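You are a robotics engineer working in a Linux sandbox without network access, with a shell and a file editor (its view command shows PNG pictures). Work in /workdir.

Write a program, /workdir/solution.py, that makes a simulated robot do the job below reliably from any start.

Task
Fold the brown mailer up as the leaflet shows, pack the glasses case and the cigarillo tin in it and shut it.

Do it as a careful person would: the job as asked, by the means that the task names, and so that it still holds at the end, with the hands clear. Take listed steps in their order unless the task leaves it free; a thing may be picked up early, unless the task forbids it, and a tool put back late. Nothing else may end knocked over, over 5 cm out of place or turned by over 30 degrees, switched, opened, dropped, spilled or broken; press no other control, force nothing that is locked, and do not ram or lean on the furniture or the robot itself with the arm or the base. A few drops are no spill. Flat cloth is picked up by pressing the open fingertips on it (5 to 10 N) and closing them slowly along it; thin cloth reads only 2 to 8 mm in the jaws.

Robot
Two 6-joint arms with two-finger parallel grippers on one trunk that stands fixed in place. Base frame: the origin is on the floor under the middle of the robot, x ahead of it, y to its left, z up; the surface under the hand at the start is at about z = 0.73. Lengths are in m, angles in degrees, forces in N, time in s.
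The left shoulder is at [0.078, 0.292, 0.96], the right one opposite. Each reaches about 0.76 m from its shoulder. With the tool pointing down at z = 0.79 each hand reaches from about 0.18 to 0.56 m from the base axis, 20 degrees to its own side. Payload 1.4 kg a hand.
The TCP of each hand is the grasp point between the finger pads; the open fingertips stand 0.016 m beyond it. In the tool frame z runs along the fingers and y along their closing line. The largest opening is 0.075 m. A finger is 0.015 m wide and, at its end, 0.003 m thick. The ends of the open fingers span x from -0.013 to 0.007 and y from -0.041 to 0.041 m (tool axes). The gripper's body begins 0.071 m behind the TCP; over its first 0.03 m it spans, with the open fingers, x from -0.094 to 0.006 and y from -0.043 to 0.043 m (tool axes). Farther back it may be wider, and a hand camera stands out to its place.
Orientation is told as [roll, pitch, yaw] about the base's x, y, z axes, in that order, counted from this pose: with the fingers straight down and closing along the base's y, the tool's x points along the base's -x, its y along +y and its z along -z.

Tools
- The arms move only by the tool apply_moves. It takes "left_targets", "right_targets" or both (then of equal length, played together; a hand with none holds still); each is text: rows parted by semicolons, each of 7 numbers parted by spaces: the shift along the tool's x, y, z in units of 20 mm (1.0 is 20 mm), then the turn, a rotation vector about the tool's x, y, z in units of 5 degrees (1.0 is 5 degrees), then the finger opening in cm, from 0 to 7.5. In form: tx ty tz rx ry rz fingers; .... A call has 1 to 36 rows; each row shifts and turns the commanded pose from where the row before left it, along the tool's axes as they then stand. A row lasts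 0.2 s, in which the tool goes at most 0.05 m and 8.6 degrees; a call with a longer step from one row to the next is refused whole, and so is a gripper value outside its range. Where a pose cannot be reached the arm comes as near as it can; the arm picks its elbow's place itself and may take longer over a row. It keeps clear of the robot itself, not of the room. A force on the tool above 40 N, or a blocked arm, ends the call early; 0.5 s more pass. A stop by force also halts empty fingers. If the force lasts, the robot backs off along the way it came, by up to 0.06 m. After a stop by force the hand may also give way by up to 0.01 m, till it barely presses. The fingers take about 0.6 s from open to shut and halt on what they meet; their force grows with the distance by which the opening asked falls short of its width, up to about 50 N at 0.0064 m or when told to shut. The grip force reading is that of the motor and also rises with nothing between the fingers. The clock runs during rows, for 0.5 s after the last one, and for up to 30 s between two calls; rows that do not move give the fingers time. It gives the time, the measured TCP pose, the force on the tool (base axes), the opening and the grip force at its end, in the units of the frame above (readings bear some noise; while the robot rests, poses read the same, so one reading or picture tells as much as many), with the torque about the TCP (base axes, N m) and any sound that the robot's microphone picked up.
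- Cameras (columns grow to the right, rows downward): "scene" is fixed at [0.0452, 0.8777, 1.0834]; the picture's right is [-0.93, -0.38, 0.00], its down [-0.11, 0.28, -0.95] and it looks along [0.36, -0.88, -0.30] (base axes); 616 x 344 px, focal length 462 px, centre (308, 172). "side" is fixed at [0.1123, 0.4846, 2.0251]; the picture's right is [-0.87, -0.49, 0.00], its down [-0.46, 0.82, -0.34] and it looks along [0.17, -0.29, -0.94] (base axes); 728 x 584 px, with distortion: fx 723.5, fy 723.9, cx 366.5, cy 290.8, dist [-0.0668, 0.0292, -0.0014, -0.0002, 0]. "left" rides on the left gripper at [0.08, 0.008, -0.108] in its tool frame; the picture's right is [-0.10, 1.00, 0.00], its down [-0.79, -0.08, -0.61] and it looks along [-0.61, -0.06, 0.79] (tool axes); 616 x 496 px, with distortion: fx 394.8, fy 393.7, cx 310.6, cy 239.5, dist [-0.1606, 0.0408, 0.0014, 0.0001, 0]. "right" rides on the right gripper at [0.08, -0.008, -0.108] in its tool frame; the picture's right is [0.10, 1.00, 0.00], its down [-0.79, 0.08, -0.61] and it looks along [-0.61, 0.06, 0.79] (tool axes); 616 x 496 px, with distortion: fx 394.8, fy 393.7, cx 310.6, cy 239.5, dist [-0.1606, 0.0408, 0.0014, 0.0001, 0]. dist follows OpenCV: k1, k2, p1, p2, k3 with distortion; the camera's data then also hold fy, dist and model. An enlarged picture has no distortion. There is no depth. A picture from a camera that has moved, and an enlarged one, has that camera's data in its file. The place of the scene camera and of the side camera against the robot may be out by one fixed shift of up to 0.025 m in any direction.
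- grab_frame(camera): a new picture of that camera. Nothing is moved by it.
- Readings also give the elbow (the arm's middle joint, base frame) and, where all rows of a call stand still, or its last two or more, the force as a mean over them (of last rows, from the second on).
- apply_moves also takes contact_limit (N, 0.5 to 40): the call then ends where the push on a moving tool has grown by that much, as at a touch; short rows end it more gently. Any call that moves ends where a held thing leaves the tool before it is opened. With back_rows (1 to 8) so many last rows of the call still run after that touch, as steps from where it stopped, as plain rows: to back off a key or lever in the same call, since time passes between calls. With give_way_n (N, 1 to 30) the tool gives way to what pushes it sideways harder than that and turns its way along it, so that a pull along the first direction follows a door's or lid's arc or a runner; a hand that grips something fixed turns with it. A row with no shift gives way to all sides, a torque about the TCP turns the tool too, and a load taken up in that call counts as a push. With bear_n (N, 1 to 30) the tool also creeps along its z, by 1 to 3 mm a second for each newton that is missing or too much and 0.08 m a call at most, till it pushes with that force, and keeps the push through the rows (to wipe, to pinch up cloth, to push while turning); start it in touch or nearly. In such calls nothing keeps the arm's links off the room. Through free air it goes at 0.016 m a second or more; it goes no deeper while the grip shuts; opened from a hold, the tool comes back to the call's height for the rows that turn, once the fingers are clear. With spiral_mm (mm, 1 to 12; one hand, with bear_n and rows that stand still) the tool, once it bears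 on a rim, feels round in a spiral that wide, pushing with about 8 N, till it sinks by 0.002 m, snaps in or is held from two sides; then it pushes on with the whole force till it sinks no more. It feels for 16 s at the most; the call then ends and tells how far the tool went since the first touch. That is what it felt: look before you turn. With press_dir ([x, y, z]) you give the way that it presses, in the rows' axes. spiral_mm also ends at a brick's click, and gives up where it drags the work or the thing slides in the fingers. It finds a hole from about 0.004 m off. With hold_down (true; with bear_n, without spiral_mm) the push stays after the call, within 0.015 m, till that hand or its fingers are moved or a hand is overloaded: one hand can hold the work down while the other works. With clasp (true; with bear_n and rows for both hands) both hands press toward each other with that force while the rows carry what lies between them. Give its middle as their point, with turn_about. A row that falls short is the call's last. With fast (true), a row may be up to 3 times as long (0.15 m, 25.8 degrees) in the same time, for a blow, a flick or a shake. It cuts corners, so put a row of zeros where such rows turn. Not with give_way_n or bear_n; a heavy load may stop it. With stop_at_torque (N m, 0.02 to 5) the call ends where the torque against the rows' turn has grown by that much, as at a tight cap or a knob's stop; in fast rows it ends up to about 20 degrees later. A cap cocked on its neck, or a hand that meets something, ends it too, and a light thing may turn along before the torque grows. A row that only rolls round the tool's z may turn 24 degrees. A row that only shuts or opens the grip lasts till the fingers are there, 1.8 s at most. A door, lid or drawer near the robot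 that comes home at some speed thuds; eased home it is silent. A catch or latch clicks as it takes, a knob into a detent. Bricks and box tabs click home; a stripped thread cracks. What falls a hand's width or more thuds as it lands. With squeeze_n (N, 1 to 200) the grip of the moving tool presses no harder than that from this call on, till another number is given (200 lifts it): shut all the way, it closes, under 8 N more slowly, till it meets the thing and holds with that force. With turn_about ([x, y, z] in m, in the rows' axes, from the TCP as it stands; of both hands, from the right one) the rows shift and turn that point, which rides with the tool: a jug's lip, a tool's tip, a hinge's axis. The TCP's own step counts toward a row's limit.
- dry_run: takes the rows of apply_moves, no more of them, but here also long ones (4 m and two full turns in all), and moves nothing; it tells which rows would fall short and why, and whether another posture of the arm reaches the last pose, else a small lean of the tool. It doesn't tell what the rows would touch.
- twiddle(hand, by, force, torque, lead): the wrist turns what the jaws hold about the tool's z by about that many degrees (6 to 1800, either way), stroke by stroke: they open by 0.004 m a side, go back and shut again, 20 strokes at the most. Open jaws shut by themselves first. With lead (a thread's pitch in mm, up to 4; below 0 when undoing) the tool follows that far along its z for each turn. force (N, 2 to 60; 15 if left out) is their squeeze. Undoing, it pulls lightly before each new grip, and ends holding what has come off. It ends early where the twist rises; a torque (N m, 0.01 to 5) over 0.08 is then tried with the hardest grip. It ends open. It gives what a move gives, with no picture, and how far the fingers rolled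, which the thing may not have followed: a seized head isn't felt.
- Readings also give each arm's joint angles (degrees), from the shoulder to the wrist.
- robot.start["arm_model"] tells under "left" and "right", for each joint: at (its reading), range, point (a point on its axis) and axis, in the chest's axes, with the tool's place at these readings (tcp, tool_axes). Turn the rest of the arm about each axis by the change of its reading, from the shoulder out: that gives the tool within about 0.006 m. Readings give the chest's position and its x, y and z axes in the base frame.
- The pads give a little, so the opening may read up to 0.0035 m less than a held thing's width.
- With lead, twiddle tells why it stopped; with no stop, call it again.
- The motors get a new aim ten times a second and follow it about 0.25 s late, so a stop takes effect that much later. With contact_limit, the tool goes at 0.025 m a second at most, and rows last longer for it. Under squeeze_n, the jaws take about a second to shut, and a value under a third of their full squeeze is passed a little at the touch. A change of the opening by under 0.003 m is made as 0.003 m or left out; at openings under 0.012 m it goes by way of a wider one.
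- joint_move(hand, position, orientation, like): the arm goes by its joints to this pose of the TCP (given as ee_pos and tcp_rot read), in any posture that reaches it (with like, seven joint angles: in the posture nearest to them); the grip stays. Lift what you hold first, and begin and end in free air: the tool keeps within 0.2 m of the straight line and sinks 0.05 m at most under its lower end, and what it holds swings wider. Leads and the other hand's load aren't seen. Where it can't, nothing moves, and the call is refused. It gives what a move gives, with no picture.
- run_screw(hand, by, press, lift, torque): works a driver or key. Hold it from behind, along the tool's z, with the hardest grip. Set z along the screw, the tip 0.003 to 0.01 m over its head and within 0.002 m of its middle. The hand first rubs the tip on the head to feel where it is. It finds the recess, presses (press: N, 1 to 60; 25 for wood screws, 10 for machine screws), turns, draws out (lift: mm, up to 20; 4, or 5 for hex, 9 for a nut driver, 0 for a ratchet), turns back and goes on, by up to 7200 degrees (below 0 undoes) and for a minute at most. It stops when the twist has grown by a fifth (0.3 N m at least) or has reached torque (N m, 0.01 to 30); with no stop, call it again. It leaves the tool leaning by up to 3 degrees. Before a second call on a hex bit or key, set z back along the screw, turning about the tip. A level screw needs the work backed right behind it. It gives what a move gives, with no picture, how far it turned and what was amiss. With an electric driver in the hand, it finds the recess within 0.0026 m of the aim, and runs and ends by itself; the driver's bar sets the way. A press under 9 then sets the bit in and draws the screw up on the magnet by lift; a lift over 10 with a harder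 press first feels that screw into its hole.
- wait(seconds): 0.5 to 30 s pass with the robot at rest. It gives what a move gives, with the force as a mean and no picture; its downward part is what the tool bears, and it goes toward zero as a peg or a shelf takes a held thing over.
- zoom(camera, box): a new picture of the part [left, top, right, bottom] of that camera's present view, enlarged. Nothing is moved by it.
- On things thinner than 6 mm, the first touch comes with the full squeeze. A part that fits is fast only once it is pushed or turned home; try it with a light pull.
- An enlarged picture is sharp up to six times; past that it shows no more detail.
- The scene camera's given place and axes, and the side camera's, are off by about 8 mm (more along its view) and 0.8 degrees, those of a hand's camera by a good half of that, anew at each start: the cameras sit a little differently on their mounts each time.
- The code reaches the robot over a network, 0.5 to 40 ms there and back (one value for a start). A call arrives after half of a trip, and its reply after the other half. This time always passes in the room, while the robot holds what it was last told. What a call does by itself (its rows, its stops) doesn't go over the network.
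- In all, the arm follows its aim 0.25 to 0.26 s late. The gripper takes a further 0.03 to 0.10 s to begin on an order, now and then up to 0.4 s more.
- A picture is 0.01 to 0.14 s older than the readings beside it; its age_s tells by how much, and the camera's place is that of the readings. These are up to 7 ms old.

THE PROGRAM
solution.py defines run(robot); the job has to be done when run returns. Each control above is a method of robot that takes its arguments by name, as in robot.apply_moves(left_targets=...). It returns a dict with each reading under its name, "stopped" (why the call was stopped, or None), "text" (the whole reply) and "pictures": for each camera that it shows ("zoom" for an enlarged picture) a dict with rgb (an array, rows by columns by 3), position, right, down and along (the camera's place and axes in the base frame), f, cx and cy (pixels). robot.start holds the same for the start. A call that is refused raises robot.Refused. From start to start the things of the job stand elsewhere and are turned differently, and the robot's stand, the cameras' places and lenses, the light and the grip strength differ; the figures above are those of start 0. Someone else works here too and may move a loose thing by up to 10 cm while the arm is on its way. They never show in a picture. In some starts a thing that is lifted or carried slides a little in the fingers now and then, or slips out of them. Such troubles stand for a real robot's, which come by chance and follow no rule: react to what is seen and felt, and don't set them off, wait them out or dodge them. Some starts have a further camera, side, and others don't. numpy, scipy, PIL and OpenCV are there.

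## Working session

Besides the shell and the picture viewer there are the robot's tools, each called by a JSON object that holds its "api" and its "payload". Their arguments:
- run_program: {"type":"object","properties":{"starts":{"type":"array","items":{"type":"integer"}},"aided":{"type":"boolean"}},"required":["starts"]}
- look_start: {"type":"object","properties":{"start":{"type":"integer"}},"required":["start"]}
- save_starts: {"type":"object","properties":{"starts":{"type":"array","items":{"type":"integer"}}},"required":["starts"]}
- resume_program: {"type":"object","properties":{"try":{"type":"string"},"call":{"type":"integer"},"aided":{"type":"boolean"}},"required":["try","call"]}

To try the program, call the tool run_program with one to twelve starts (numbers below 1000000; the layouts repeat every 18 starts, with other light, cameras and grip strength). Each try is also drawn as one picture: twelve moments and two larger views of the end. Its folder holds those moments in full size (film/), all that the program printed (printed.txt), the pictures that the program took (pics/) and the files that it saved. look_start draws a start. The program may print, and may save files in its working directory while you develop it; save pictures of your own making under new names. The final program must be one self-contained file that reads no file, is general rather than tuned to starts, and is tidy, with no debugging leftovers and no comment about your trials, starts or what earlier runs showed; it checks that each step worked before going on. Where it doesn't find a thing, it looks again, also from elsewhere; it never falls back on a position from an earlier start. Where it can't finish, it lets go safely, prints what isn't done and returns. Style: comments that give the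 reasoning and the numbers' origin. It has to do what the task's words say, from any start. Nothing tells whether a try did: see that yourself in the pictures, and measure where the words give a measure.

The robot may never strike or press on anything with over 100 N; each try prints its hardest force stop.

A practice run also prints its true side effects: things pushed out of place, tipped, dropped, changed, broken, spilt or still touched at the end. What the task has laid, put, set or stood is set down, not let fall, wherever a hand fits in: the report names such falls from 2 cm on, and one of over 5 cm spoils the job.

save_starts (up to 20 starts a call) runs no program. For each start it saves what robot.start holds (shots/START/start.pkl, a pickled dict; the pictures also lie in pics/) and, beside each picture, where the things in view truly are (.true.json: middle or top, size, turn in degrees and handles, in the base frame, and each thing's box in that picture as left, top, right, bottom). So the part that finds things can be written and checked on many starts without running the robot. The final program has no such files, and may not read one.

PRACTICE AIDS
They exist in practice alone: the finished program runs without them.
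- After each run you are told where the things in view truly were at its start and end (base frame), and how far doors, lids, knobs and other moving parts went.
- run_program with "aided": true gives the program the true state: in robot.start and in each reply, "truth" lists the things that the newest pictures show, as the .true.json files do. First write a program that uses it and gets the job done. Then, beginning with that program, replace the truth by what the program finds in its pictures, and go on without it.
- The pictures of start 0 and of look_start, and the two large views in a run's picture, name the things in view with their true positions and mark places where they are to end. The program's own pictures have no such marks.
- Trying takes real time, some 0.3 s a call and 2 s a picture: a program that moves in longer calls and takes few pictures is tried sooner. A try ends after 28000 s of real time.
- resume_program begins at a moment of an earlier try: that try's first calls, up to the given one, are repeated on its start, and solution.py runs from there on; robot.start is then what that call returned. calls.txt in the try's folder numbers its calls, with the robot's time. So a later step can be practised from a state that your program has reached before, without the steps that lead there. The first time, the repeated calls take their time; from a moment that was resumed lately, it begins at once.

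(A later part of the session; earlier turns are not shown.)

```bash
cd /workdir/dev; cat est.py arm.py
```

```text
HINGES = NAMES[1:]
def _moves(hinge, name):
    while name is not None and name != hinge:
        name = PANELS[name]['parent']
    return name == hinge
CARRIES = np.array([[_moves(h, n) for n in NAMES] for h in HINGES])
BOUNDS = [np.array([[*f(PANELS[n]['poly'], 0), z] for n in NAMES]) for f, z in ((np.min, -HALF), (np.max, HALF))]
APEX = np.array([0.006, 0.039, 0.0135])
LAG_GAIN = np.array([0.3, 0.1, 0.08, 0.17, 0.2, 0.2])

def gravity_torque(kin, q):
    p, R, pts, axs = kin.fk(q)
    hand = p + R @ [-0.044, 0, -0.13]
    loads = [(1.0, hand, 6), (0.6, pts[3], 3), (0.6, (pts[2] + pts[3]) / 2, 3), (1.0, (pts[1] + pts[2]) / 2, 2)]
    tau = np.zeros(6)
    for m, c, n in loads:
        d = c - pts[:n]
        tau[:n] += 9.8 * m * (d[:, 0] * axs[:n, 1] - d[:, 1] * axs[:n, 0])
    return tau

def tip_pixel(view, guess):
    x, y = np.round(guess).astype(int)
    win = cv2.resize(view.im[y - 40:y + 50, x - 45:x + 45].mean(-1), None, fx=4, fy=4, interpolation=cv2.INTER_CUBIC)
    dark, light = np.percentile(win[240:], 10), np.percentile(win[:160], 25)
    if light < dark * 1.5 + 8: return None
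    n, lab, st, _ = cv2.connectedComponentsWithStats((win < (dark + light) / 2).astype(np.uint8))
    k = [i for i in range(1, n) if st[i, 1] + st[i, 3] == 360 and st[i, 4] > 3000]
    if len(k) != 1 or st[k[0], 1] < 8: return None
    rows, cols = np.nonzero(lab == k[0])
    top = rows < rows.min() + 24
    if not 300 < top.sum() < 1400: return None
    return np.array([cols[top].mean() + 0.5, rows[top].mean() + 0.5]) / 4 - 0.5 + [x - 45, y - 40]

class World:
    def __init__(self, kin):
        self.kin = kin
        self.at, x, s = {}, [], []
        def add(name, mean, sd):
            self.at[name] = slice(len(x), len(x) + len(sd)); x.extend(mean); s.extend(sd)
        for h in HANDS:
            add(h, np.radians([0] * 6 + [0, 0.1, 1, 1]), np.radians([1, 1.3, 1.5, 1.7, 1.7, 2, 0.1, 0.2, 0.7, 0.7]))
            add(h + ' cam', [0] * 3, np.radians([0.5] * 3))
        for c in ('scene', 'side'):
            add(c, [0] * 6, [0.015] * 3 + [0.015] * 3)
        add('box', [0] * 3, [0.1, 0.1, 0.5])
        add('fold', [0] * len(HINGES), [1e-3] * len(HINGES))
        add('play', [0] * 6, [1] * 6)
        self.x, self.P = np.array(x, float), np.diag(np.array(s) ** 2)
        self.mount = {h: np.zeros(3) for h in HANDS}
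        self.local = {h: np.zeros(6) for h in HANDS}
    def basis(self, h, q):
        tau = gravity_torque(self.kin[h], q) - [0, 8, 4.5, 0, 0, 0]
        return np.hstack([np.eye(6), np.diag(tau)[:, 1:5]])
    def offset(self, h, q):
        return self.basis(h, q) @ self.x[self.at[h]] + self.local[h]
    def frame(self, x=None):
        bx, by, a = (self.x if x is None else x)[self.at['box']]
        return rotmat(UP * a), np.array([bx, by, TABLE])
    def angles(self, x=None):
        return dict(zip(HINGES, np.degrees((self.x if x is None else x)[self.at['fold']])))
    def panels(self, x=None):
        Rb, c = self.frame(x)
        Rs, ts = fold(self.angles(x))
        return Rb @ Rs, ts @ Rb.T + c
    def off_card(self, b):
        Rs, ts = self.panels()
        local = np.einsum('kji,nkj->nki', Rs, b[:, None, :3] - ts)
        return min(off_box(local, b[:, 3:], *BOUNDS), (b[:, 2] - b[:, 3]).min() - TABLE)
    def set_fold(self, name, deg, sd):
        i = self.at['fold'].start + HINGES.index(name)
        self.x[i] = np.radians(deg)
        self.loosen(i, np.radians(sd), keep=False)
    def loosen(self, i, sd, keep=True):
        if not keep:
            self.P[i, :] = 0; self.P[:, i] = 0
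        self.P[i, i] += sd ** 2
    def camera(self, shot, x):
        """Camera pose, and its twist (shift of its place, turn) per state variable."""
        A = np.zeros((6, len(x)))
        name = shot['name']
        if name in HANDS:
            Bq = self.basis(name, shot['q'])
            q = shot['q'] + LAG_GAIN * shot['lag'] + Bq @ x[self.at[name]] + x[self.at['play']]
            p, R, pts, axs = self.kin[name].fk(q)
            D = rotmat(x[self.at[name + ' cam']])
            tip = APEX * [1, 0, 1]
            pc = p + R @ (tip + D @ (shot['p'] + self.mount[name] - tip))
            J = np.vstack([np.cross(axs, pc - pts).T, axs.T])
            A[:, self.at[name]] = J @ Bq
            A[:, self.at['play']] = J
            A[:, self.at[name + ' cam']] = np.vstack([np.cross(R.T, pc - p - R @ tip).T, R])
            return R @ D @ shot['R'], pc, A
        d = x[self.at[name]]
        A[:, self.at[name]] = np.eye(6)
        return rotmat(d[3:]) @ shot['R'], shot['p'] + d[:3], A
    def edges(self, shot, x, sel):
        """Pixels, outward normals and Jacobian along the normals of the model's edge points."""
        v = shot['view']
        Rc, pc, A = self.camera(shot, x)
        Rs, ts = self.panels(x)
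        i = EDGE_I[sel]
        face = np.sign(np.sum(Rs[:, :, 2] * (pc - ts), 1))
        P = np.einsum('nij,nj->ni', Rs[i], EDGE_P[sel] + np.outer(face[i] * HALF, UP)) + ts[i]
        T = np.einsum('nij,nj->ni', Rs[i], EDGE_T[sel])
        N = np.cross(T, Rs[i][:, :, 2])
        C = (P - pc) @ Rc
        a = v.pix(C)
        G = np.stack([(v.pix(C + 1e-5 * Rc[k]) - a) / 1e-5 for k in range(3)], -1)
        t = np.einsum('nij,nj->ni', G, T)
        n = np.stack([t[:, 1], -t[:, 0]], 1) / (np.linalg.norm(t, axis=1)[:, None] + 1e-9)
        g = np.einsum('ni,nij->nj', n, G)
        flip = np.where(np.sum(g * N, 1) < 0, -1, 1)[:, None]
        n, g = n * flip, g * flip
        J = -np.hstack([g, np.cross(P - pc, g)]) @ A
        c = self.frame(x)[1]
        J[:, self.at['box']] = np.column_stack([g[:, :2], np.cross(P - c, g)[:, 2]])
        M = np.cross(P, g)
        for k, hname in enumerate(HINGES):
            ax = Rs[k + 1] @ PANELS[hname]['axis']; piv = Rs[k + 1] @ PANELS[hname]['at'] + ts[k + 1]
            J[:, self.at['fold'].start + k] = CARRIES[k][i] * (M @ ax - g @ np.cross(ax, piv))
        ok = (C[:, 2] > 0.03) & (np.abs(C[:, :2]).max(1) < C[:, 2]) & (a > 5).all(1) & (a < v.size - 5).all(1)
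        return a, n, J, ok, P
    def fit(self, shot, x0, ranges):
        v = shot['view']
        sel = np.nonzero(EDGE_CUT)[0]
        x = x0.copy()
        Pi = np.linalg.inv(self.P)
        for reach in ranges:
            a, n, J, ok, _ = self.edges(shot, x, sel)
            s = np.arange(-reach - 2, reach + 2.1)
            px = a[:, None] + s[None, :, None] * n[:, None]
            k = v.sample(v.warm, px)
            g = (k[:, :-4] + 1.5 * k[:, 1:-3] - 1.5 * k[:, 3:-1] - k[:, 4:]) / 2.5
            g[v.sample(shot['mask'], px)[:, 2:-2] > 0] = 0
            j = np.clip((g * np.exp(-0.5 * (s[2:-2] / reach) ** 2)).argmax(1), 1, g.shape[1] - 2)
            i = np.arange(len(j))
            d = s[2:-2][j] + np.clip(0.5 * (g[i, j - 1] - g[i, j + 1]) / np.minimum(g[i, j - 1] - 2 * g[i, j] + g[i, j + 1], -1e-6), -1, 1)
            ok &= g[i, j] > 0.04
            dx = np.zeros(len(x)); sc = max(0.7, reach / 4)
            for _ in range(4):
                r = d - J @ dx
                w = ok / (1 + (r / sc) ** 2) ** 2 / sc ** 2 / 8
                H = J.T @ (J * w[:, None]) + Pi
                dx = np.linalg.solve(H, J.T @ (w * d) - Pi @ (x - self.x))
            x += dx
        good = ok & (np.abs(d - J @ dx) < 1.5)
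        return dict(x=x, H=H, good=int(good.sum()), seen=int(ok.sum()), cost=(x - self.x) @ Pi @ (x - self.x))
    def update(self, shot, tries=6, seed=0):
        v = shot['view']
        m = ((v.im.mean(-1) < 75) & (v.warm < 0.12)).astype(np.uint8)
        shot['mask'] = cv2.dilate(cv2.morphologyEx(m, cv2.MORPH_OPEN, np.ones((9, 9), np.uint8)), np.ones((9, 9), np.uint8)).astype(np.float32)
        pl = self.at['play']
        self.x[pl] = 0
        for i, sd in zip(range(pl.start, pl.stop), np.radians([0.15, 0.2, 0.2, 0.3, 0.35, 0.35])):
            self.loosen(i, sd, keep=False)
        rng = np.random.default_rng(seed)
        L = np.linalg.cholesky(self.P + 1e-14 * np.eye(len(self.x)))
        best = None
        for k in range(tries):
            f = self.fit(shot, self.x + (k > 0) * L @ rng.normal(size=len(self.x)), (40, 30, 20, 12, 8, 5, 4, 3)[(k == 0) * 2:])
            if best is None or f['good'] - f['cost'] > best['good'] - best['cost']: best = f
        if best['good'] > 50:
            self.x, self.P = best['x'], np.linalg.inv(best['H'])
            self.P = (self.P + self.P.T) / 2
            if shot['name'] in HANDS: self.local[shot['name']] = self.x[pl].copy()
        return best

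STIFF = np.array([80, 80, 80, 10, 10, 10.0])
TIP = np.array([0, 0, 0.016])
SIDE = {'left': 1, 'right': -1}
OTHER = {'left': 'right', 'right': 'left'}
U, V = np.array([1.0, 0, 0]), np.array([0, 1.0, 0])
Way = namedtuple('Way', 'p R grip force')

class Halt(Exception):
    pass

class Stopped(Halt):
    pass

def between(a, b, t):
    return Way(a.p + (b.p - a.p) * t, a.R @ rotmat(rotvec(a.R.T @ b.R) * t), b.grip, a.force + (b.force - a.force) * t)

def steps(a, b, step, deg):
    return int(np.ceil(max(np.linalg.norm(b.p - a.p) / step, np.degrees(np.linalg.norm(rotvec(a.R.T @ b.R))) / deg, np.linalg.norm(b.force - a.force) / 3, 0.5)))

def fill(first, ways, step, deg):
    out = []
    for a, b in zip([first] + ways, ways):
        n = steps(a, b, step, deg)
        out += [between(a, b, (i + 1) / n) for i in range(n)]
    return out

class Arm:
    def __init__(self, name, start, world):
        self.name, self.world, self.kin = name, world, world.kin[name]
        self.sync(start)
        self.play = np.zeros(6)
    def sync(self, r):
        h = self.name
        self.cmd = Way(np.array(r[h + '_ee_pos']), from_rpy(r[h + '_tcp_rot']), float(np.clip(r[h + '_opening'] * 100, 0, 7.5)), np.zeros(3))
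        self.read(r)
        self.q_aim = self.q_true()
        self.aim = Way(*self.true(), self.cmd.grip, np.zeros(3))
    def read(self, r):
        h = self.name
        self.p_read, self.R_read = np.array(r[h + '_ee_pos']), from_rpy(r[h + '_tcp_rot'])
        q = np.radians(np.array(r[h + '_joint angles'])[[0, 1, 3, 4, 5, 6]])
        self.q = self.kin.ik(self.p_read, self.R_read, q, 3)[0]
        self.lag = self.q - self.kin.ik(self.cmd.p, self.cmd.R, self.q, 8)[0]
        self.force, self.opening = np.array(r[h + '_ft_force']), r[h + '_opening']
    def q_true(self):
        return self.q + LAG_GAIN * self.lag + self.world.offset(self.name, self.q)
    def true(self):
        return self.kin.fk(self.q_true())[:2]
    def balls(self):
        return balls(self.kin, self.q_aim, self.aim.grip)
    def band(self, q):
        return np.radians([0.4, 0.3 + 0.09 * abs(gravity_torque(self.kin, q)[1]), 0.75, 0.7, 0.65, 0.6])
    def command(self, way):
        """The pose to command so that the hand truly comes to this way point."""
        q, err = self.kin.ik(way.p, way.R, self.q_aim)
        if err > 0.004: raise Halt('the %s arm cannot reach %s' % (self.name, np.round(way.p, 3)))
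        d = self.band(q)
        self.play = np.clip(self.play + 4 * (q - self.q_aim), -d, d)
        self.aim, self.q_aim = way, q
        return self.target()
    def target(self):
        off = self.world.offset(self.name, self.q_aim - self.world.offset(self.name, self.q_aim))
        _, R, J = self.kin.jac(self.q_aim)
        load = J.T @ np.r_[self.aim.force, np.cross(R @ TIP, self.aim.force)] / STIFF
        q = self.q_aim - off + (self.play + load) * (1 + LAG_GAIN)
        p, R = self.kin.fk(np.clip(q, self.kin.lim[:, 0] + 0.01, self.kin.lim[:, 1] - 0.01))[:2]
        return Way(p, R, self.aim.grip, np.zeros(3))
    def row(self, way):
        a, self.cmd = self.cmd, way
        return ' '.join('%.5f' % x for x in [*(a.R.T @ (way.p - a.p) / 0.02), *(np.degrees(rotvec(a.R.T @ way.R)) / 5), way.grip])

class Rig:
    def __init__(self, robot):
        self.robot = robot
        s = self.last = robot.start
        chest = np.array(s['chest position'])
        self.world = World({h: Kin(s['arm_model'][h], chest) for h in HANDS})
        self.arm = {h: Arm(h, s, self.world) for h in HANDS}
    def B(self, *uvz):
        Rb, c = self.world.frame()
        return c + Rb @ np.ravel(uvz) / 1000
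    def inB(self, p):
        Rb, c = self.world.frame()
        return (p - c) @ Rb * 1000
    def way(self, at, R, grip, force=(0, 0, 0), pad=0):
        """The fingertips' lowest corner at a place of the box frame; pad = +-1 names one finger's pad."""
        Rb = self.world.frame()[0]
        tip = TIP + [np.clip(-0.04 * R[2, 0], -0.005, 0.004), pad * grip / 200, 0]
        return Way(self.B(at) - Rb @ R @ tip, Rb @ R, grip, Rb @ force)
    def send(self, cmds, **kw):
        n = max(len(c) for c in cmds.values())
        seq, at = [], {h: self.arm[h].cmd for h in cmds}
        for i in range(n):
            nxt = {h: c[min(i, len(c) - 1)] for h, c in cmds.items()}
            m = max(steps(at[h], nxt[h], 0.049, 8.5) for h in cmds)
            seq += [{h: between(at[h], nxt[h], (k + 1) / m) for h in cmds} for k in range(m)]
            at = nxt
        for a in range(0, len(seq), 36):
            args = {h + '_targets': ';'.join(self.arm[h].row(s[h]) for s in seq[a:a + 36]) for h in cmds}
            self.take(self.robot.apply_moves(**args, **kw))
            if self.last['stopped'] or 'out of reach' in self.last['text']:
                raise Stopped(self.last['stopped'] or [l for l in self.last['text'].split('\n') if 'out of reach' in l][0])
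    def take(self, r):
        self.last = r
        for a in self.arm.values(): a.read(r)
    def move(self, ways, step=0.025, deg=7, rest=0, **kw):
        cmds = {}
        for h, w in ways.items():
            a = self.arm[h]
            out = [a.command(x) for x in fill(a.aim, w, step, deg)]
            cmds[h] = out + out[-1:] * rest
        self.send(cmds, **kw)
    def settle(self, h, tol=0.0015, tries=4):
        """Nudge the joints that rest short of their aim."""
        a = self.arm[h]
        for _ in range(tries):
            p, R = a.true()
            if np.linalg.norm(p - a.aim.p) < tol and np.linalg.norm(rotvec(R.T @ a.aim.R)) < 0.03: return
            e = a.q_aim - a.q_true()
            J = a.kin.jac(a.q_aim)[2]
            big = (np.linalg.norm(J[:3] * e, axis=0) > tol * 0.4) | (np.abs(e) > 0.015)
            d = a.band(a.q_aim)
            now = -a.lag - e / (1 + LAG_GAIN)
            push = np.where(np.sign(e) == np.sign(-a.lag), np.maximum(np.abs(a.lag), 0.8 * d), 0.8 * d) * np.sign(e)
            a.play = np.where(big, np.clip(push, -2 * d, 2 * d), now)
            self.send({h: [a.target()]})
    def room(self, h, ways, other=None, card=False, q=None):
        """The least spare room (m) along these way points: to the joints' ends, the other arm, the robot's beam, the card."""
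        kin = self.arm[h].kin
        other = self.arm[OTHER[h]].balls() if other is None else other
        q = kin.guess(ways[0].p) if q is None else q
        least = 1.0
        for w in ways:
            q, err = kin.ik(w.p, w.R, q)
            if err > 0.001: return -1 - err
            b = balls(kin, q, w.grip)
            ends = np.degrees(np.minimum(q - kin.lim[:, 0], kin.lim[:, 1] - q)) - [0, 0, 25, 4, 4, 2]
            least = min(least, ends.min() * 0.002, apart(b, other) - 0.012, off_box(b[:, :3], b[:, 3], *BEAM) - 0.008)
            if card: least = min(least, self.world.off_card(b))
        return least
    def best(self, h, options, plan, other=None):
        """The first option that leaves 15 mm to spare, else the roomiest."""
        found = []
        for o in options:
            found.append(self.room(h, plan(o), other))
            if found[-1] > 0.015: break
        if max(found) < -0.01: raise Halt('the %s arm has no room to work (%.3f)' % (h, max(found)))
        return options[int(np.argmax(found))]
    def travel(self, h, to):
        """Through free air, by the lowest detour that keeps off the card and the other arm."""
        a = self.arm[h]
        start = a.aim._replace(force=np.zeros(3))
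        back, aside = -self.world.frame()[0][:, 0], V * SIDE[h]
        top = max(start.p[2], to.p[2])
        found = []
        for shift in (0 * UP, 0.05 * UP, 0.1 * UP, 0.05 * (UP + back), 0.1 * (UP + aside), 0.1 * UP + 0.06 * back, 0.16 * UP + 0.06 * aside, 0.08 * UP + 0.2 * aside, 0.22 * UP + 0.1 * aside):
            via = [w._replace(p=np.r_[w.p[:2], top] + shift, grip=min(start.grip, to.grip)) for w in (start, to)] if shift.any() else []
            path = fill(start, via + [to], 0.02, 12)
            ends = min(self.room(h, [w], card=True, q=a.q_aim) for w in (start, to))
            found.append((self.room(h, path, card=True, q=a.q_aim), via))
            if found[-1][0] >= min(0.012, ends - 0.001): break
        spare, via = max(found, key=lambda f: f[0])
        if spare < min(-0.005, ends - 0.005): raise Halt('no free way for the %s arm (%.3f)' % (h, spare))
        self.move({h: via + [to]}, step=0.04, deg=8)
    def shoot(self, name, box=None):
        r = self.robot.grab_frame(camera=name) if box is None else self.robot.zoom(camera=name, box=box)
        return self.shot(name, r['pictures'][name if box is None else 'zoom'])
    def shot(self, name, pic):
        v = View(pic)
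        if name not in HANDS:
            return dict(name=name, view=v, R=v.R, p=v.p)
        a = self.arm[name]
        return dict(name=name, view=v, R=a.R_read.T @ v.R, p=a.R_read.T @ (v.p - a.p_read), q=a.q.copy(), lag=a.lag.copy())
    def find_tips(self, shot):
        h = shot['name']; v = shot['view']; a = self.arm[h]
        half = APEX[1] - (0.075 - a.opening) / 2
        px = [tip_pixel(v, v.pix((APEX * [1, 0, 1] + [0, s * half, 0] - shot['p']) @ shot['R'])) for s in (-1, 1)]
        if px[0] is None or px[1] is None: return None
        r = v.rays(np.array(px)) @ v.R @ shot['R'].T
        t = np.linalg.lstsq(np.stack([-r[0], r[1]], 1), [0, 2 * half, 0], rcond=None)[0]
        if np.linalg.norm(r[1] * t[1] - r[0] * t[0] - [0, 2 * half, 0]) > 0.002: return None
        return APEX * [1, 0, 1] - shot['p'] - (r[0] * t[0] + r[1] * t[1]) / 2
```

```bash
cd /workdir/dev; cat job.py sim.py loc.py dbg.py /tmp/t.py
```

```text
CREASE = {'left': 'L', 'right': 'R'}

def lean(yaw=0, pitch=0, roll=0):
    """Hand attitude in the box frame; pitch points the fingers toward the lid, roll toward the left."""
    return turn(U, roll) @ turn(V, -pitch) @ turn(UP, yaw) @ R0

def rise(e, deg):
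    """Along a panel that lay in direction e and has risen by deg, and the way in which it folds on."""
    t = np.radians(deg)
    return e * np.cos(t) + UP * np.sin(t), UP * np.cos(t) - e * np.sin(t)

class Job(Rig):
    def angle(self, name):
        return self.world.angles()[name]
    def lift_off(self, h, by=0.04):
        a = self.arm[h].aim
        self.move({h: [a._replace(force=np.zeros(3)), a._replace(p=a.p + UP * by, force=np.zeros(3))]})
    def pair(self, h, options, plan, holds):
        """An option for the working hand h, and a way to hold the card with the other, that leave room for each other."""
        g = OTHER[h]
        kin, nobody = self.arm[g].kin, np.array([[0, 0, 9.0, 0]])
        holds = [w for w in holds if self.room(g, [w], nobody, card=False) > 0.005]
        options = [o for o in options if self.room(h, plan(o), nobody) > 0]
        found = []
        for o in options:
            for w in holds:
                found.append((self.room(h, plan(o), balls(kin, kin.ik(w.p, w.R, kin.guess(w.p))[0], w.grip)), o, w))
                if found[-1][0] > 0.015: return o, w
        if not found or max(f[0] for f in found) < -0.005: raise Halt('no room for both arms')
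        return max(found, key=lambda f: f[0])[1:]
    def holds(self, h, places, leans):
        s = SIDE[h]
        return [self.way((u, s * v, 3), lean(s * yaw, pitch, -s * roll), 0, (0, 0, -16)) for u, v in places for yaw, pitch, roll in leans]
    def hold(self, h, w):
        self.travel(h, w._replace(p=w.p + UP * 0.02, force=np.zeros(3)))
        self.move({h: [w._replace(force=np.zeros(3)), w]}, step=0.01)
    def edge_ways(self, c, e, length, yaw, side, N=7):
        tilt = lambda deg: turn(np.cross(UP, e), deg) @ turn(e, side) @ turn(UP, yaw) @ R0
        R = tilt(6)
        pad = np.sign(R[:, 1] @ e)
        at = lambda r, z, f=(0, 0, 0): self.way(c + e * r + UP * z, R, 7.5, f, pad)
        near = [at(length + 6, 30), at(length + 5, 9)]
        lift = [at(length + 5, 0, -1.5 * UP), at(length, 0, -N * e - 2 * UP)]
        for deg in range(0, 61, 10):
            r, t = rise(e, deg)
            lift.append(self.way(c + UP + r * length, R, 7.5, t - r * N * (1 - deg / 150), pad))
        off = [self.way(c + rise(e, 55)[0] * (length + 8), R, 7.5, pad=pad), self.way(c + e * (length + 10) + UP * 0.8 * length, R, 7.5, pad=pad)]
        return near, lift, off, tilt
    def over_ways(self, c, e, length, tilt, start, top):
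        out = [self.way(c + e * (length + 14) + UP * 0.8 * length, tilt(20), 0), self.way(c + e * (length + 8) + UP * 7, tilt(25), 0)]
        for deg in range(int(start), top + 1, 5):
            r, t = rise(e, deg)
            k = np.clip((deg - 50) / 50, 0, 1)
            drop = np.clip(length * r[2] - 6, 0, 17)
            edge = r * length - UP * drop + e * (3 - drop * 0.28)
            out.append(self.way(c + UP * 1.5 + (1 - k) * edge + k * (r * (length - 17) - t * 4), tilt(25 - 15 * k), 0, t * 0.8))
        return out
    def crease_flat(self, h, name, c, e, length, yaw, side, top):
        near, lift, off, tilt = self.edge_ways(c, e, length, yaw, side)
        self.travel(h, near[0])
        self.move({h: near[1:]}, step=0.012)
        self.look(h)
        near, lift, off, tilt = self.edge_ways(c, e, length, yaw, side)
        self.move({h: near[1:]})
        self.settle(h)
        self.move({h: lift}, step=0.004, rest=4); self.note('lifted')
        self.move({h: off}, step=0.01)
        self.look(h); self.note('let go')
        start = sum(self.angle(n) for n in name)
        if start < 15: raise Halt('the %s did not come up' % name[-1])
        ways = self.over_ways(c, e, length, tilt, start - 3, top)
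        self.move({h: ways[:2]}, step=0.015)
        self.move({h: ways[2:]}, step=0.007, rest=12); self.note('over')
        back = [w._replace(force=np.zeros(3)) for w in ways[:1:-1][:int((top - 70) / 5):3]]
        self.move({h: back + [back[-1]._replace(p=back[-1].p + UP * 0.04)]}, step=0.015)
        self.look(h); self.note('rest')
    def flat_op(self, options, places, leans, name, e, length, top):
        """options: (hand, place on the hinge, yaw, side lean)"""
        def plan(o):
            near, lift, off, tilt = self.edge_ways(o[1], e, length, *o[2:])
            ways = self.over_ways(o[1], e, length, tilt, 30, top)
            return [lift[0], lift[-1], ways[1], ways[len(ways) // 2], ways[-1]]
        h = options[0][0]
        o, w = self.pair(h, options, plan, self.holds(OTHER[h], places, leans))
        self.note('%s %s hold %s' % (name, o, self.inB(w.p).round()))
        self.hold(OTHER[h], w)
        self.crease_flat(h, name, o[1], e, length, *o[2:], top)
    def back_ear(self, h):
        s = SIDE[h]
        self.flat_op([(h, np.array([88, s * 95, 0]), 0, -s * p) for p in (0, 10, 20, 30)], [(0, 55), (-30, 70)], [(0, 10, 20), (0, 20, 30), (0, 30, 40), (-60, 10, 35)],
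                     ['bear' + CREASE[h]], s * V, 54.3, 150)
    def front_wall(self, h):
        s = SIDE[h]
        self.flat_op([(h, np.array([-59, s * v, 0]), -s * 90, s * r) for r in (0, 12, 24) for v in (60, 80)], [(38, 45), (38, 20)], [(-90, 5, 20), (-60, 10, 30), (-60, 20, 40)],
                     ['front'], -U, 68, 148)
    def hook(self, h):
        s = SIDE[h]
        self.flat_op([(h, np.array([u, s * 172, 0]), 0, -s * p) for p in (0, 10, 20, 30) for u in (0,)], [(0, 10), (10, 40)], [(-90, 5, 15), (-60, 10, 25), (-60, 20, 35)],
                     ['top' + CREASE[h], 'inner' + CREASE[h]], s * V, 66.3, 175)
"""My own practice model of the cell (from my measurements), with the robot's call interface."""
import mujoco, pickle, json, glob, numpy as np, cv2
exec(open('/workdir/dev/base.py').read()); exec(open('/workdir/dev/vis.py').read())
from scipy.spatial import ConvexHull
HINGES = NAMES[1:]
LENGTH = dict(front=190, back=190, lid=175, flap=164, fear=62, bear=62, outer=118, top=112, inner=112, wing=105)
LONG = {'front': 'front wall', 'back': 'back wall', 'lid': 'lid', 'flap': 'flap'}
for s_, n_ in (('left', 'L'), ('right', 'R')):
    LONG.update({'fear' + n_: s_ + ' front ear', 'bear' + n_: s_ + ' back ear', 'outer' + n_: s_ + ' outer wall', 'top' + n_: s_ + ' wall top', 'inner' + n_: s_ + ' inner wall', 'wing' + n_: s_ + ' lid wing'})
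S = lambda a: ' '.join('%.6g' % x for x in np.ravel(a))
def boxv(x, y, z): return np.array([(a, b, c) for a in x for b in y for c in z], float)
def cyl(c, ax, r, a, b, n=10):
    ax = unit(ax); e = unit(np.cross(ax, [0.3, 0.5, 0.8])); f = np.cross(ax, e)
    return np.array([np.array(c) + ax * t + r * (e * np.cos(k) + f * np.sin(k)) for t in (a, b) for k in np.arange(n) * 2 * np.pi / n])
def finger():
    L = [(16, -6.5, 5.5, 3, 3), (-7, -28.5, 6, 6.5, 5), (-32, -52, 6, 15, 6), (-52, -79, 6, 22, 10)]
    lv = lambda z, a, b, tb, ta: [(a, 0, z), (b, 0, z), (a, ta, z), (b, tb, z)]
    return [np.array(lv(*a) + lv(*b), float) for a, b in zip(L, L[1:])] + [boxv((-94, 6), (0, 24), (-52, -69))]
class Refused(Exception): pass
class Sim:
    Refused = Refused
    def __init__(self, start=8, box=None, k=0.0005, seed=0, mu=0.5, muf=1.0, err=0.0, neg=100, lock=True):
        st = self.st = pickle.load(open('/workdir/shots/%d/start.pkl' % start, 'rb'))
        T = {}
        for f in glob.glob('/workdir/shots/%d/pics/*.true.json' % start):
            T.update({t['name']: t for t in json.load(open(f))['things']})
        self.rng = rng = np.random.default_rng(seed)
        b = T['brown mailer']; box = box or (*b['centre'][:2], b['yaw'] + 90)
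        self.kin = {h: Kin(st['arm_model'][h], np.array(st['chest position'])) for h in HANDS}
        self.shape, meshes = {}, []
        def G(name, v, col, extra):
            meshes.append('<mesh name="%s" vertex="%s"/>' % (name, S(v))); self.shape[name] = (np.array(v), col)
            return '<geom name="%s" type="mesh" mesh="%s" %s/>' % (name, name, extra)
        def panel(n):
            P = PANELS[n]; poly = P['poly'].copy()
            if P['parent']:
                d = np.abs(np.cross(P['axis'], np.c_[poly, 0 * poly[:, 0]] - P['at'])[:, 2])
                out = np.cross(P['axis'], UP)[:2] * -1
                poly[d < 1e-4] += out * 0.001
            if n.startswith('inner'): poly[:, 1] = np.clip(poly[:, 1], -0.2372, 0.2372)
            if n == 'base': poly = poly * [0.98, 0.99]
            v = np.array([(*p, z) for p in poly for z in (-HALF, HALF)])
            col = (110, 160, 205) if not n[:4] in ('fear', 'bear', 'wing') else (90, 190, 190)
            s = G(n, v, col, 'density="170" contype="1" conaffinity="7" friction="%g"' % mu)
            if P['parent']:
                kk = k * LENGTH[n.rstrip('LR')] * rng.uniform(1 - 4 * err * 0.05, 1 + 4 * err * 0.05)
                s = '<joint name="%s" pos="%s" axis="%s" stiffness="%g" damping="%g" armature="2e-5" range="%g 172"/>' % (n, S(P['at']), S(P['axis']), kk, kk * 0.04, -neg) + s
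            return s + ''.join('<body name="%s">%s</body>' % (c, panel(c)) for c in NAMES if PANELS[c]['parent'] == n)
        w = '<geom name="table" type="plane" size="2 2 .1" pos="0 0 .73" friction="%g" contype="0" conaffinity="7"/>' % mu
        w += '<body name="base" pos="%g %g .7315" euler="0 0 %g"><freejoint name="box"/>%s</body>' % (*box, panel('base'))
        for n, col, m in (('grey parts board', (90, 90, 90), 0), ('glasses case', (160, 80, 30), 0.08), ('cigarillo tin', (40, 40, 190), 0.05)):
            t = T[n]; v = boxv(*[(-s / 2, s / 2) for s in t['size']]); key = n.split()[-1]
            w += '<body name="%s" pos="%s" euler="0 0 %g">%s%s</body>' % (key, S(np.array(t['centre']) + [0, 0, 0.0005 * (m > 0)]), t['yaw'], '<freejoint/>' * (m > 0), G(key, v, col, 'mass="%g" friction=".5" contype="1" conaffinity="7"' % (m or 1)))
        w += G('beam', boxv((-0.1, 0.145), (-0.45, 0.45), (0.80, 0.89)), (70, 70, 70), 'contype="0" conaffinity="7"')
        act = eq = ''
        for i, h in enumerate(HANDS):
            K = self.kin[h]; ex = 'mass="0.02" contype="%d" conaffinity="%d" friction="%%g"' % (2 << i, 1 + (4 >> i))
            col = (75, 60, 60) if i == 0 else (60, 60, 80)
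            tool = lambda v: K.p0 + np.array(v) / 1000 @ K.R0.T
            cam = boxv(*[(-12.5, 12.5)] * 3) @ turn([0, 1, 0], -38).T + [88, 8 - 16 * i, -118]
            parts = [[], [cyl(K.pt[1], K.pt[2] - K.pt[1], 0.03, 0.05, 0.26, 6)], [cyl(K.pt[3], K.pt[2] - K.pt[3], 0.03, 0.03, 0.22, 6)],
                     [cyl(K.pt[3], K.ax[3], 0.036, -0.032, 0.032), cyl(K.pt[4], K.ax[4], 0.03, -0.003, 0.052), np.r_[cyl(K.pt[4], K.ax[4], 0.025, -0.005, 0.005), cyl(K.pt[3], K.ax[4], 0.025, 0.02, 0.03)]],
                     [tool(cyl([-44, 0, 0], [0, 0, 1], 29, -130, -192))],
                     [tool(v) for v in (boxv((-90, 4), (-43, 43), (-70, -85)), cyl([-44, 0, 0], [0, 0, 1], 29, -85, -129), boxv((-97, -75), (-13, 13), (-85, -108)), cam, boxv((-20, 80), (-4, 4), (-112, -120)))]]
            s = ''
            for j in range(6):
                kp = (80, 80, 80, 10, 10, 10)[j]; fr = kp * np.radians((0.4, 1.1, 0.75, 0.7, 0.65, 0.6)[j]) * rng.uniform(1 - 0.2 * err, 1 + 0.2 * err)
                s += '<body name="%s%d" gravcomp="1"><inertial pos="%s" mass="%g" diaginertia=".001 .001 .001"/><joint name="%s%d" pos="%s" axis="%s" armature="%g" frictionloss="%g" solreffriction=".004 1" solimpfriction=".9999 .9999 .001"/>' % (
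                    h, j, S(K.pt[min(j + 1, 5)]), (0.3, 0.6, 0.5, 0.3, 0.3, 0.4)[j], h, j, S(K.pt[j]), S(K.ax[j]), 0.03 if j < 3 else 0.004, fr)
                s += ''.join(G('%s_%d%d' % (h, j, n), v, col, ex % 0.5) for n, v in enumerate(parts[j]))
                act += '<position joint="%s%d" kp="%g" kv="%g"/>' % (h, j, kp, kp * 0.1)
            for sg, nm in ((1, 'p'), (-1, 'm')):
                s += '<body name="%sf%s" gravcomp="1"><joint name="%sf%s" type="slide" axis="%s" range="-.001 .0375" armature="1" damping="60"/>' % (h, nm, h, nm, S(sg * K.R0[:, 1]))
                s += ''.join(G('%s_f%s%d' % (h, nm, n), tool(v * [1, sg, 1]), col, ex % muf) for n, v in enumerate(finger())) + '</body>'
            act += '<position joint="%sfp" kp="30000" forcerange="-100 100"/>' % h
            eq += '<joint joint1="%sfp" joint2="%sfm" solref=".004 1" solimp=".999 .999 .001"/>' % (h, h)
            w += s + '</body>' * 6
        for sd in 'LR':
            eq += '<joint name="lock%s" joint1="inner%s" joint2="top%s" polycoef="3.1416 -1 0 0 0" active="false"/><joint name="lockb%s" joint1="outer%s" polycoef="1.5708 0 0 0 0" active="false"/>' % ((sd,) * 5)
        excl = ''.join('<exclude body1="%sfp" body2="%sfm"/>' % (h, h) for h in HANDS) + ''.join('<exclude body1="outer%s" body2="inner%s"/>' % (s, s) for s in '')
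        xml = '<mujoco><option timestep=".002" integrator="implicitfast" cone="elliptic" impratio="10" tolerance="1e-7"/><default><geom solref=".005 1" solimp=".995 .999 .001"/></default><asset>%s</asset><worldbody>%s</worldbody><actuator>%s</actuator><equality>%s</equality><contact>%s</contact></mujoco>' % (''.join(meshes), w, act, eq, excl)
        m = self.m = mujoco.MjModel.from_xml_string(xml); d = self.d = mujoco.MjData(m)
        adr = lambda n: m.joint(n).qposadr[0]
        self.hq = np.array([adr(n) for n in HINGES]); self.peak = np.zeros(16); self.relax = np.zeros(16)
        self.jq = {h: [adr('%s%d' % (h, j)) for j in range(6)] for h in HANDS}; self.fq = {h: [adr(h + 'fp'), adr(h + 'fm')] for h in HANDS}
        self.off = {h: np.zeros(6) for h in HANDS}
        self.cmd, self.qc, self.grip, self.squeeze = {}, {}, {}, {h: 50 for h in HANDS}
        for i, h in enumerate(HANDS):
            K = self.kin[h]; self.qc[h] = K.at.copy(); self.cmd[h] = K.fk(K.at)[:2]; self.grip[h] = 0.075
            d.qpos[self.fq[h]] = 0.0375; d.ctrl[7 * i + 6] = 0.0375
        self.faces = {}
        for n, (v, col) in self.shape.items():
            H = ConvexHull(v); fs = []
            for e in np.unique(np.round(H.equations, 4), axis=0):
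                p = v[np.abs(v @ e[:3] + e[3]) < 1.5e-4]; c = p - p.mean(0)
                if len(p) < 3: continue
                a = unit(c[0]); fs.append((p[np.argsort(np.arctan2(c @ np.cross(e[:3], a), c @ a))], e[:3]))
            self.faces[n] = fs
        self.gname = [m.geom(i).name for i in range(m.ngeom)]
        self.lock, self.frames, self.every, self.touch, self.sound = lock, [], None, {}, []
        self.advance(0.1); self.start = dict(self.reply(), arm_model=st['arm_model'], pictures={}, **{'chest position': st['chest position']})
    def __getstate__(self): return vars(self)
    def advance(self, T, aim=None):
        m, d = self.m, self.d; n = max(1, int(round(T / 0.02))); c0 = d.ctrl.copy()
        for k in range(n):
            for i, h in enumerate(HANDS):
                if aim and h in aim: d.ctrl[7 * i:7 * i + 6] = c0[7 * i:7 * i + 6] + (aim[h] - self.kin[h].at + self.off[h] - c0[7 * i:7 * i + 6]) * (k + 1) / n
                now = d.qpos[self.fq[h][0]]; g = self.grip[h] / 2 - 0.0005 * (self.grip[h] == 0); c = d.ctrl[7 * i + 6]
                d.ctrl[7 * i + 6] = max(np.clip(g, c - 0.0013, c + 0.0013), now - 2 * self.squeeze[h] / 30000 - (0.0003 if d.qvel[m.joint(h + 'fp').dofadr[0]] < -0.003 else 0))
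            mujoco.mj_step(m, d, 10)
            th = np.degrees(d.qpos[self.hq]); rest = np.degrees(m.qpos_spring[self.hq])
            self.peak = np.maximum(self.peak, np.abs(th))
            fwd = np.maximum(27.5, 0.47 * self.peak); e = th - rest
            new = np.clip(rest, th - fwd, th + 27.5); e = th - new
            new += (np.maximum(e - 0.85 * fwd, 0) + np.minimum(e + 0.85 * 27.5, 0)) * 0.02 / 1.7
            m.qpos_spring[self.hq] = np.radians(new)
            A = dict(zip(HINGES, th))
            for sd in 'LR':
                if self.lock and not d.eq_active[m.equality('lock' + sd).id] and abs(A['outer' + sd] - 90) < 6 and A['outer' + sd] + A['top' + sd] + A['inner' + sd] > 266:
                    d.eq_active[[m.equality('lock' + sd).id, m.equality('lockb' + sd).id]] = 1; self.sound.append('click')
            if k % 5 == 0:
                f = np.zeros(6); tot = {}
                for ci in np.nonzero((m.geom_contype[d.contact.geom1] > 1) | (m.geom_contype[d.contact.geom2] > 1) | (m.geom_bodyid[d.contact.geom1] > 1))[0]:
                    c = d.contact[ci]; mujoco.mj_contactForce(m, d, ci, f)
                    key = tuple(sorted((self.gname[c.geom1], self.gname[c.geom2]))); tot[key] = tot.get(key, 0) + f[0]
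                for key, v in tot.items():
                    if v > 0.05: self.touch[key] = max(self.touch.get(key, 0), v)
            if self.every and int(round(d.time / 0.02)) % int(self.every / 0.02) == 0: self.frames.append(self.snap())
    def snap(self, tag=''): return (self.d.time, self.d.xpos.copy(), self.d.xmat.copy(), tag)
    def angles(self): return dict(zip(HINGES, np.degrees(self.d.qpos[self.hq])))
    def pose(self, name='base'):
        b = self.d.body(name); R = b.xmat.reshape(3, 3)
        return b.xpos.copy(), np.degrees(np.arctan2(R[1, 0], R[0, 0])), np.degrees(np.arccos(min(1, R[2, 2])))
    def touched(self):
        s = ' '.join('%s/%s:%.1f' % (*k, v) for k, v in self.touch.items()).replace('left_', 'L').replace('right_', 'R'); self.touch = {}
        return s
    def reply(self, text='', stopped=None):
        r = dict(time_s=self.d.time, text=text + ' '.join(self.sound), stopped=stopped, pictures={}); self.sound = []
        for i, h in enumerate(HANDS):
            K = self.kin[h]; q = self.d.qpos[self.jq[h]] + K.at - self.off[h]; p, R, J = K.jac(q)
            w = -np.linalg.solve(J.T, self.d.actuator_force[7 * i:7 * i + 6])
            r.update({h + '_ee_pos': p, h + '_tcp_rot': to_rpy(R), h + '_ft_force': w[:3], h + '_opening': max(0, self.d.qpos[self.fq[h]].sum()), h + '_grasp_force': max(0, -self.d.actuator_force[7 * i + 6] / 2),
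                      h + '_joint angles': np.degrees(np.insert(q, 2, 0))})
        p, yaw, tilt = self.pose()
        r['truth'] = [dict(name='brown mailer', centre=list(np.round(p, 4)), yaw=round(yaw - 90, 1), tilt=round(tilt, 1))] + [dict(name='brown mailer ' + LONG[n], now=a, centre=[0, 0, 0], local=1) for n, a in self.angles().items()]
        for n, full in (('case', 'glasses case'), ('tin', 'cigarillo tin')):
            p, yaw, tilt = self.pose(n); r['truth'].append(dict(name=full, centre=list(p), yaw=yaw, tilt=tilt))
        return r
    def apply_moves(self, left_targets=None, right_targets=None, squeeze_n=None, **kw):
        rows = {h: np.array([r.split() for r in t.split(';')], float) for h, t in zip(HANDS, (left_targets, right_targets)) if t}
        text = ''
        for h in rows:
            if squeeze_n: self.squeeze[h] = min(50, squeeze_n)
        for i in range(len(next(iter(rows.values())))):
            aim = {}
            for h, r in rows.items():
                p, R = self.cmd[h]; self.cmd[h] = (p + R @ r[i, :3] * 0.02, R @ rotmat(np.radians(r[i, 3:6] * 5)))
                aim[h], e = self.kin[h].ik(*self.cmd[h], self.qc[h], 10); self.qc[h] = aim[h]; self.grip[h] = r[i, 6] / 100
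                if e > 0.003: text = h + ' hand out of reach'
            self.advance(0.2, aim)
        self.advance(0.5)
        return self.reply(text)
    def wait(self, seconds):
        self.advance(seconds); return self.reply()
    def draw(self, fr, eye, at, half, size=300):
        """Orthographic z-buffer drawing."""
        z = unit(np.array(at) - eye); x = unit(np.cross(z, UP if abs(z[2]) < 0.99 else [1, 0, 0])); C = np.stack([x, np.cross(z, x), z], 1); s = size / 2 / half
        im = np.full((size, size, 3), 235, np.uint8); zb = np.full((size, size), 1e9, np.float32)
        for n, fs in self.faces.items():
            b = self.m.geom(n).bodyid[0]; R, t = fr[2][b].reshape(3, 3), fr[1][b]
            if n == 'beam' or n[-3:] in ('_10', '_20'): continue
            for p, nr in fs:
                nc = R @ nr @ C
                if nc[2] > -0.02: continue
                P = (p @ R.T + t - at) @ C * s + [size / 2, size / 2, 0]
                lo = np.clip(np.floor(P[:, :2].min(0)).astype(int), 0, size); hi = np.clip(np.ceil(P[:, :2].max(0)).astype(int) + 1, 0, size)
                if (hi <= lo).any(): continue
                mk = np.zeros((hi[1] - lo[1], hi[0] - lo[0]), np.uint8); q = np.round((P[:, :2] - lo) * 16).astype(np.int32)
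                cv2.fillConvexPoly(mk, q, 1, shift=4); cv2.polylines(mk, [q], True, 2, shift=4)
                D = np.clip(P[0, 2] - (nc[0] * (np.arange(lo[0], hi[0])[None] - P[0, 0]) + nc[1] * (np.arange(lo[1], hi[1])[:, None] - P[0, 1])) / nc[2], P[:, 2].min(), P[:, 2].max())
                Z, I = zb[lo[1]:hi[1], lo[0]:hi[0]], im[lo[1]:hi[1], lo[0]:hi[0]]
                k = (mk > 0) & (D < Z); Z[k] = D[k]; col = np.array(self.shape[n][1]) * (0.85 + 0.35 * abs(R @ nr @ unit([-0.4, 0.3, 0.85]))) * (1.5 if '_' in n else 1)
                I[k] = np.minimum(col, 255); I[k & (mk == 2)] = col * 0.45
        cv2.putText(im, '%.1f %s' % (fr[0], fr[3]), (2, 12), 0, 0.42, (0, 0, 200), 1)
        return im
    def film(self, frames, views=((-1, 0.7, 0.7),), at=(0, 0, 0.06), half=0.2, cols=6, size=260, path='/workdir/pics/a.png'):
        b = self.m.body('base').id; rows = []
        for a in range(0, len(frames), cols):
            for e in views:
                r = []
                for fr in frames[a:a + cols]:
                    R = frames[0][2][b].reshape(3, 3); R = rotmat(UP * np.arctan2(R[1, 0], R[0, 0])); c = np.r_[frames[0][1][b][:2], 0.73] + R @ at
                    r.append(self.draw(fr, c + R @ e, c, half, size))
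                rows.append(np.hstack(r + [r[0] * 0] * (cols - len(r))))
        cv2.imwrite(path, np.vstack(rows))
import sys, time, copy, pickle, traceback
sys.path.insert(0, '/workdir/dev')
from sim import Sim
for f in 'base vis body est arm job'.split(): exec(compile(open('/workdir/dev/%s.py' % f).read(), f, 'exec'))
np.set_printoptions(precision=1, suppress=True, linewidth=220)
LAG_GAIN = np.zeros(6)
class Loc(Job):
    quiet = False
    def __init__(self, sim, err=0):
        Job.__init__(self, sim); self.err = err
        for h in HANDS:
            self.world.x[self.world.at[h]] = 0; self.arm[h].sync(sim.start)
            sim.off[h] = err * np.radians([0.12, 0.12, 0.15, 0.25, 0.25, 0.6]) * sim.rng.normal(size=6)
        self.look()
    def look(self, h=None, *a, **k):
        s, W = self.robot, self.world
        p, yaw, tilt = s.pose(); n = s.rng.normal
        W.x[W.at['box']] = [p[0] + n() * self.err * 0.0006, p[1] + n() * self.err * 0.0006, np.radians(yaw + n() * self.err * 0.4)]
        W.x[W.at['fold']] = np.radians([a + (abs(a) > 3) * n() * self.err * 2 for a in s.angles().values()])
    def note(self, tag):
        s = self.robot; p, yaw, tilt = s.pose(); s.frames.append(s.snap(tag[:30]))
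        t = s.touched()
        if not self.quiet: print('%5.1f %s | %s | box %.0f %.0f %.1f t%.0f | %s' % (s.d.time, tag, ' '.join('%s=%.0f' % (n, a) for n, a in s.angles().items() if abs(a) > 1.5), p[0] * 1000, p[1] * 1000, yaw, tilt, t))
def keep(j, name): pickle.dump(j, open('/tmp/%s.pkl' % name, 'wb'))
def back(name):
    j = pickle.load(open('/tmp/%s.pkl' % name, 'rb')); j.robot.frames = []; return j
def attempt(f):
    try: f()
    except Halt as e: print('HALT', e)

import pickle, os
np.set_printoptions(precision=1, suppress=True, linewidth=200)
def truth(r):
    return {t['name'].replace('brown mailer', '').strip() or 'box': t for t in r.get('truth', [])}
SHORT = {'front wall': 'front', 'back wall': 'back', 'lid': 'lid'}
for _s, _n in (('left', 'L'), ('right', 'R')):
    SHORT.update({_s + ' front ear': 'fear' + _n, _s + ' back ear': 'bear' + _n, _s + ' outer wall': 'outer' + _n, _s + ' wall top': 'top' + _n, _s + ' inner wall': 'inner' + _n, _s + ' lid wing': 'wing' + _n})
def tangles(r):
    return {SHORT.get(n, 'flap' if 'flap' in n else n): t['now'] for n, t in truth(r).items() if 'now' in t}
def angles(r):
    T = truth(r)
    s = ' '.join('%s=%.0f' % (n, a) for n, a in tangles(r).items() if abs(a) > 0.7)
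    if 'box' in T: s += ' box %s %s t%s' % (T['box']['centre'], T['box']['yaw'] + 90, T['box']['tilt'])
    return s
def look(robot, c, p, half):
    cam = robot.start['pictures'].get(c) or CAMS[c]; d = np.array(p) - cam['position']
    H, W = cam['rgb'].shape[:2]
    z = d @ cam['along']; x = cam['cx'] + cam['f'] * (d @ cam['right']) / z; y = cam['cy'] + cam['f'] * (d @ cam['down']) / z
    w = cam['f'] * half / z
    return robot.zoom(camera=c, box=[int(max(0, x - w * W / H)), int(max(0, y - w)), int(min(W, x + w * W / H)), int(min(H, y + w))])
CAMS = {}
class Counted:
    def __init__(self, robot, n=0): self._r, self.n, self.start, self.Refused = robot, n, robot.start, robot.Refused
    def __getattr__(self, k):
        def f(**kw):
            self.n += 1
            return getattr(self._r, k)(**kw)
        return f
def save(rig, name):
    r = rig.robot; rig.robot = None
    CAMS.update({c: p for c, p in r.start['pictures'].items() if c in ('scene', 'side')})
    pickle.dump(dict(n=r.n, cams=CAMS, last=rig.last, world={k: v for k, v in vars(rig.world).items() if k != 'kin'}, kin={h: vars(k) for h, k in rig.world.kin.items()},
                     arm={h: {k: v for k, v in vars(a).items() if k not in ('world', 'kin')} for h, a in rig.arm.items()},
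                     extra={k: v for k, v in vars(rig).items() if k not in ('robot', 'last', 'world', 'arm')}), open('%s.pkl' % name, 'wb'))
    rig.robot = r
    print('SAVED', name, 'at call', r.n)
def load(robot, path, cls=None):
    d = pickle.load(open(path, 'rb'))
    rig = object.__new__(cls or Rig); rig.robot = Counted(robot, d['n']); rig.last = d['last']; CAMS.update(d['cams'])
    rig.robot.start = dict(robot.start, pictures=dict(CAMS))
    rig.world = object.__new__(World); vars(rig.world).update(d['world']); rig.world.kin = {}
    rig.arm = {}; vars(rig).update(d['extra'])
    for h in HANDS:
        k = rig.world.kin[h] = object.__new__(Kin); vars(k).update(d['kin'][h])
        a = rig.arm[h] = object.__new__(Arm); a.push, a.touch = np.zeros(3), np.array([0, 0, 0.016]); vars(a).update(d['arm'][h]); a.world, a.kin = rig.world, k
    return rig
def quick_calib(robot):
    rig = Rig(Counted(robot)); W = rig.world
    T = truth(robot.start)
    W.x[W.at['box']] = [*T['box']['centre'][:2], np.radians(T['box']['yaw'] + 90)]
    i = W.at['box'].start
    for k, sd in enumerate((0.0005, 0.0005, 0.005)): W.loosen(i + k, sd, keep=False)
    rig.move(left=[([0.27, 0.5, 0.98], turn(UP, 30) @ R0, 7.5)], right=[([0.3, -0.35, 0.98], R0, 7.5)])
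    for h, sg in (('left', 1), ('right', -1)):
        home = rig.arm[h].aim
        tips = []
        for u, v, z, yaw, tilt in ((60, 100, 150, 0, 0), (20, 120, 100, -60, 20), (60, 60, 100, 50, 10)):
            p = rig.B(u, sg * v, z)
            out = unit(np.r_[(p - [0.06, sg * 0.3, 0])[:2], 0])
            far = np.linalg.norm((p - [0.06, sg * 0.3, 0])[:2])
            R = turn(np.cross(out, UP), tilt + max(0, far - 0.42) * 200) @ turn(UP, np.degrees(np.arctan2(out[1], out[0])) + sg * yaw) @ R0
            rig.move(**{h: [(p, R)]}, rest=2)
            s = rig.shoot(h); t = rig.find_tips(s)
            if t is not None: tips.append(t); W.mount[h] = np.median(tips, 0)
            f = W.update(s)
            print(h, None if t is None else t * 1000, f['good'], f['seen'], '%.1f' % f['cost'], np.degrees(W.x[W.at[h]]), np.degrees(W.local[h]))
        rig.move(**{h: [home]})
    return rig
def sync(rig):
    T = truth(rig.last); W = rig.world
    m = {'box': (0, 0)}
    A = tangles(rig.last)
    for n, uv in (('front wall', (-59, 0)), ('back wall', (59, 0)), ('left outer wall', (0, 98.2)), ('right outer wall', (0, -98.2))):
        if n in T: m[n] = uv
    pts = {k: T[k].get('pivot', T[k]['centre']) for k in m}
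    yaw = np.radians(T['box']['yaw'] + 90)
    W.x[W.at['box']] = [*T['box']['centre'][:2], yaw]
    if len(m) >= 4:
        a = np.array([complex(*m[k]) / 1000 for k in m]); b = np.array([complex(*pts[k][:2]) for k in m])
        r = np.sum((b - b.mean()) * np.conj(a - a.mean())); r /= abs(r); r = r + np.exp(1j * yaw); r /= abs(r); t = b.mean() - r * a.mean()
        W.x[W.at['box']] = [t.real, t.imag, np.angle(r)]
    for n, v in A.items():
        if n in HINGES: W.x[W.at['fold'].start + HINGES.index(n)] = np.radians(v)
    return W.frame()[0]
exec(open('/workdir/dev/loc.py').read())
t=time.time()
j=Loc(Sim(2)); s=j.robot
def go():
    j.move({h:[Way(np.array([0.3,SIDE[h]*0.3+0.05,0.9]),R0,7.5,np.zeros(3))] for h in HANDS})
    j.back_ear('right'); j.lift_off('left'); j.back_ear('left'); j.lift_off('right'); keep(j,'ears')
    j.front_wall('left'); keep(j,'front')
attempt(go); print(time.time()-t)
s.film(s.frames,views=((-1,-0.5,.5),),cols=5,half=0.25,size=300)
```

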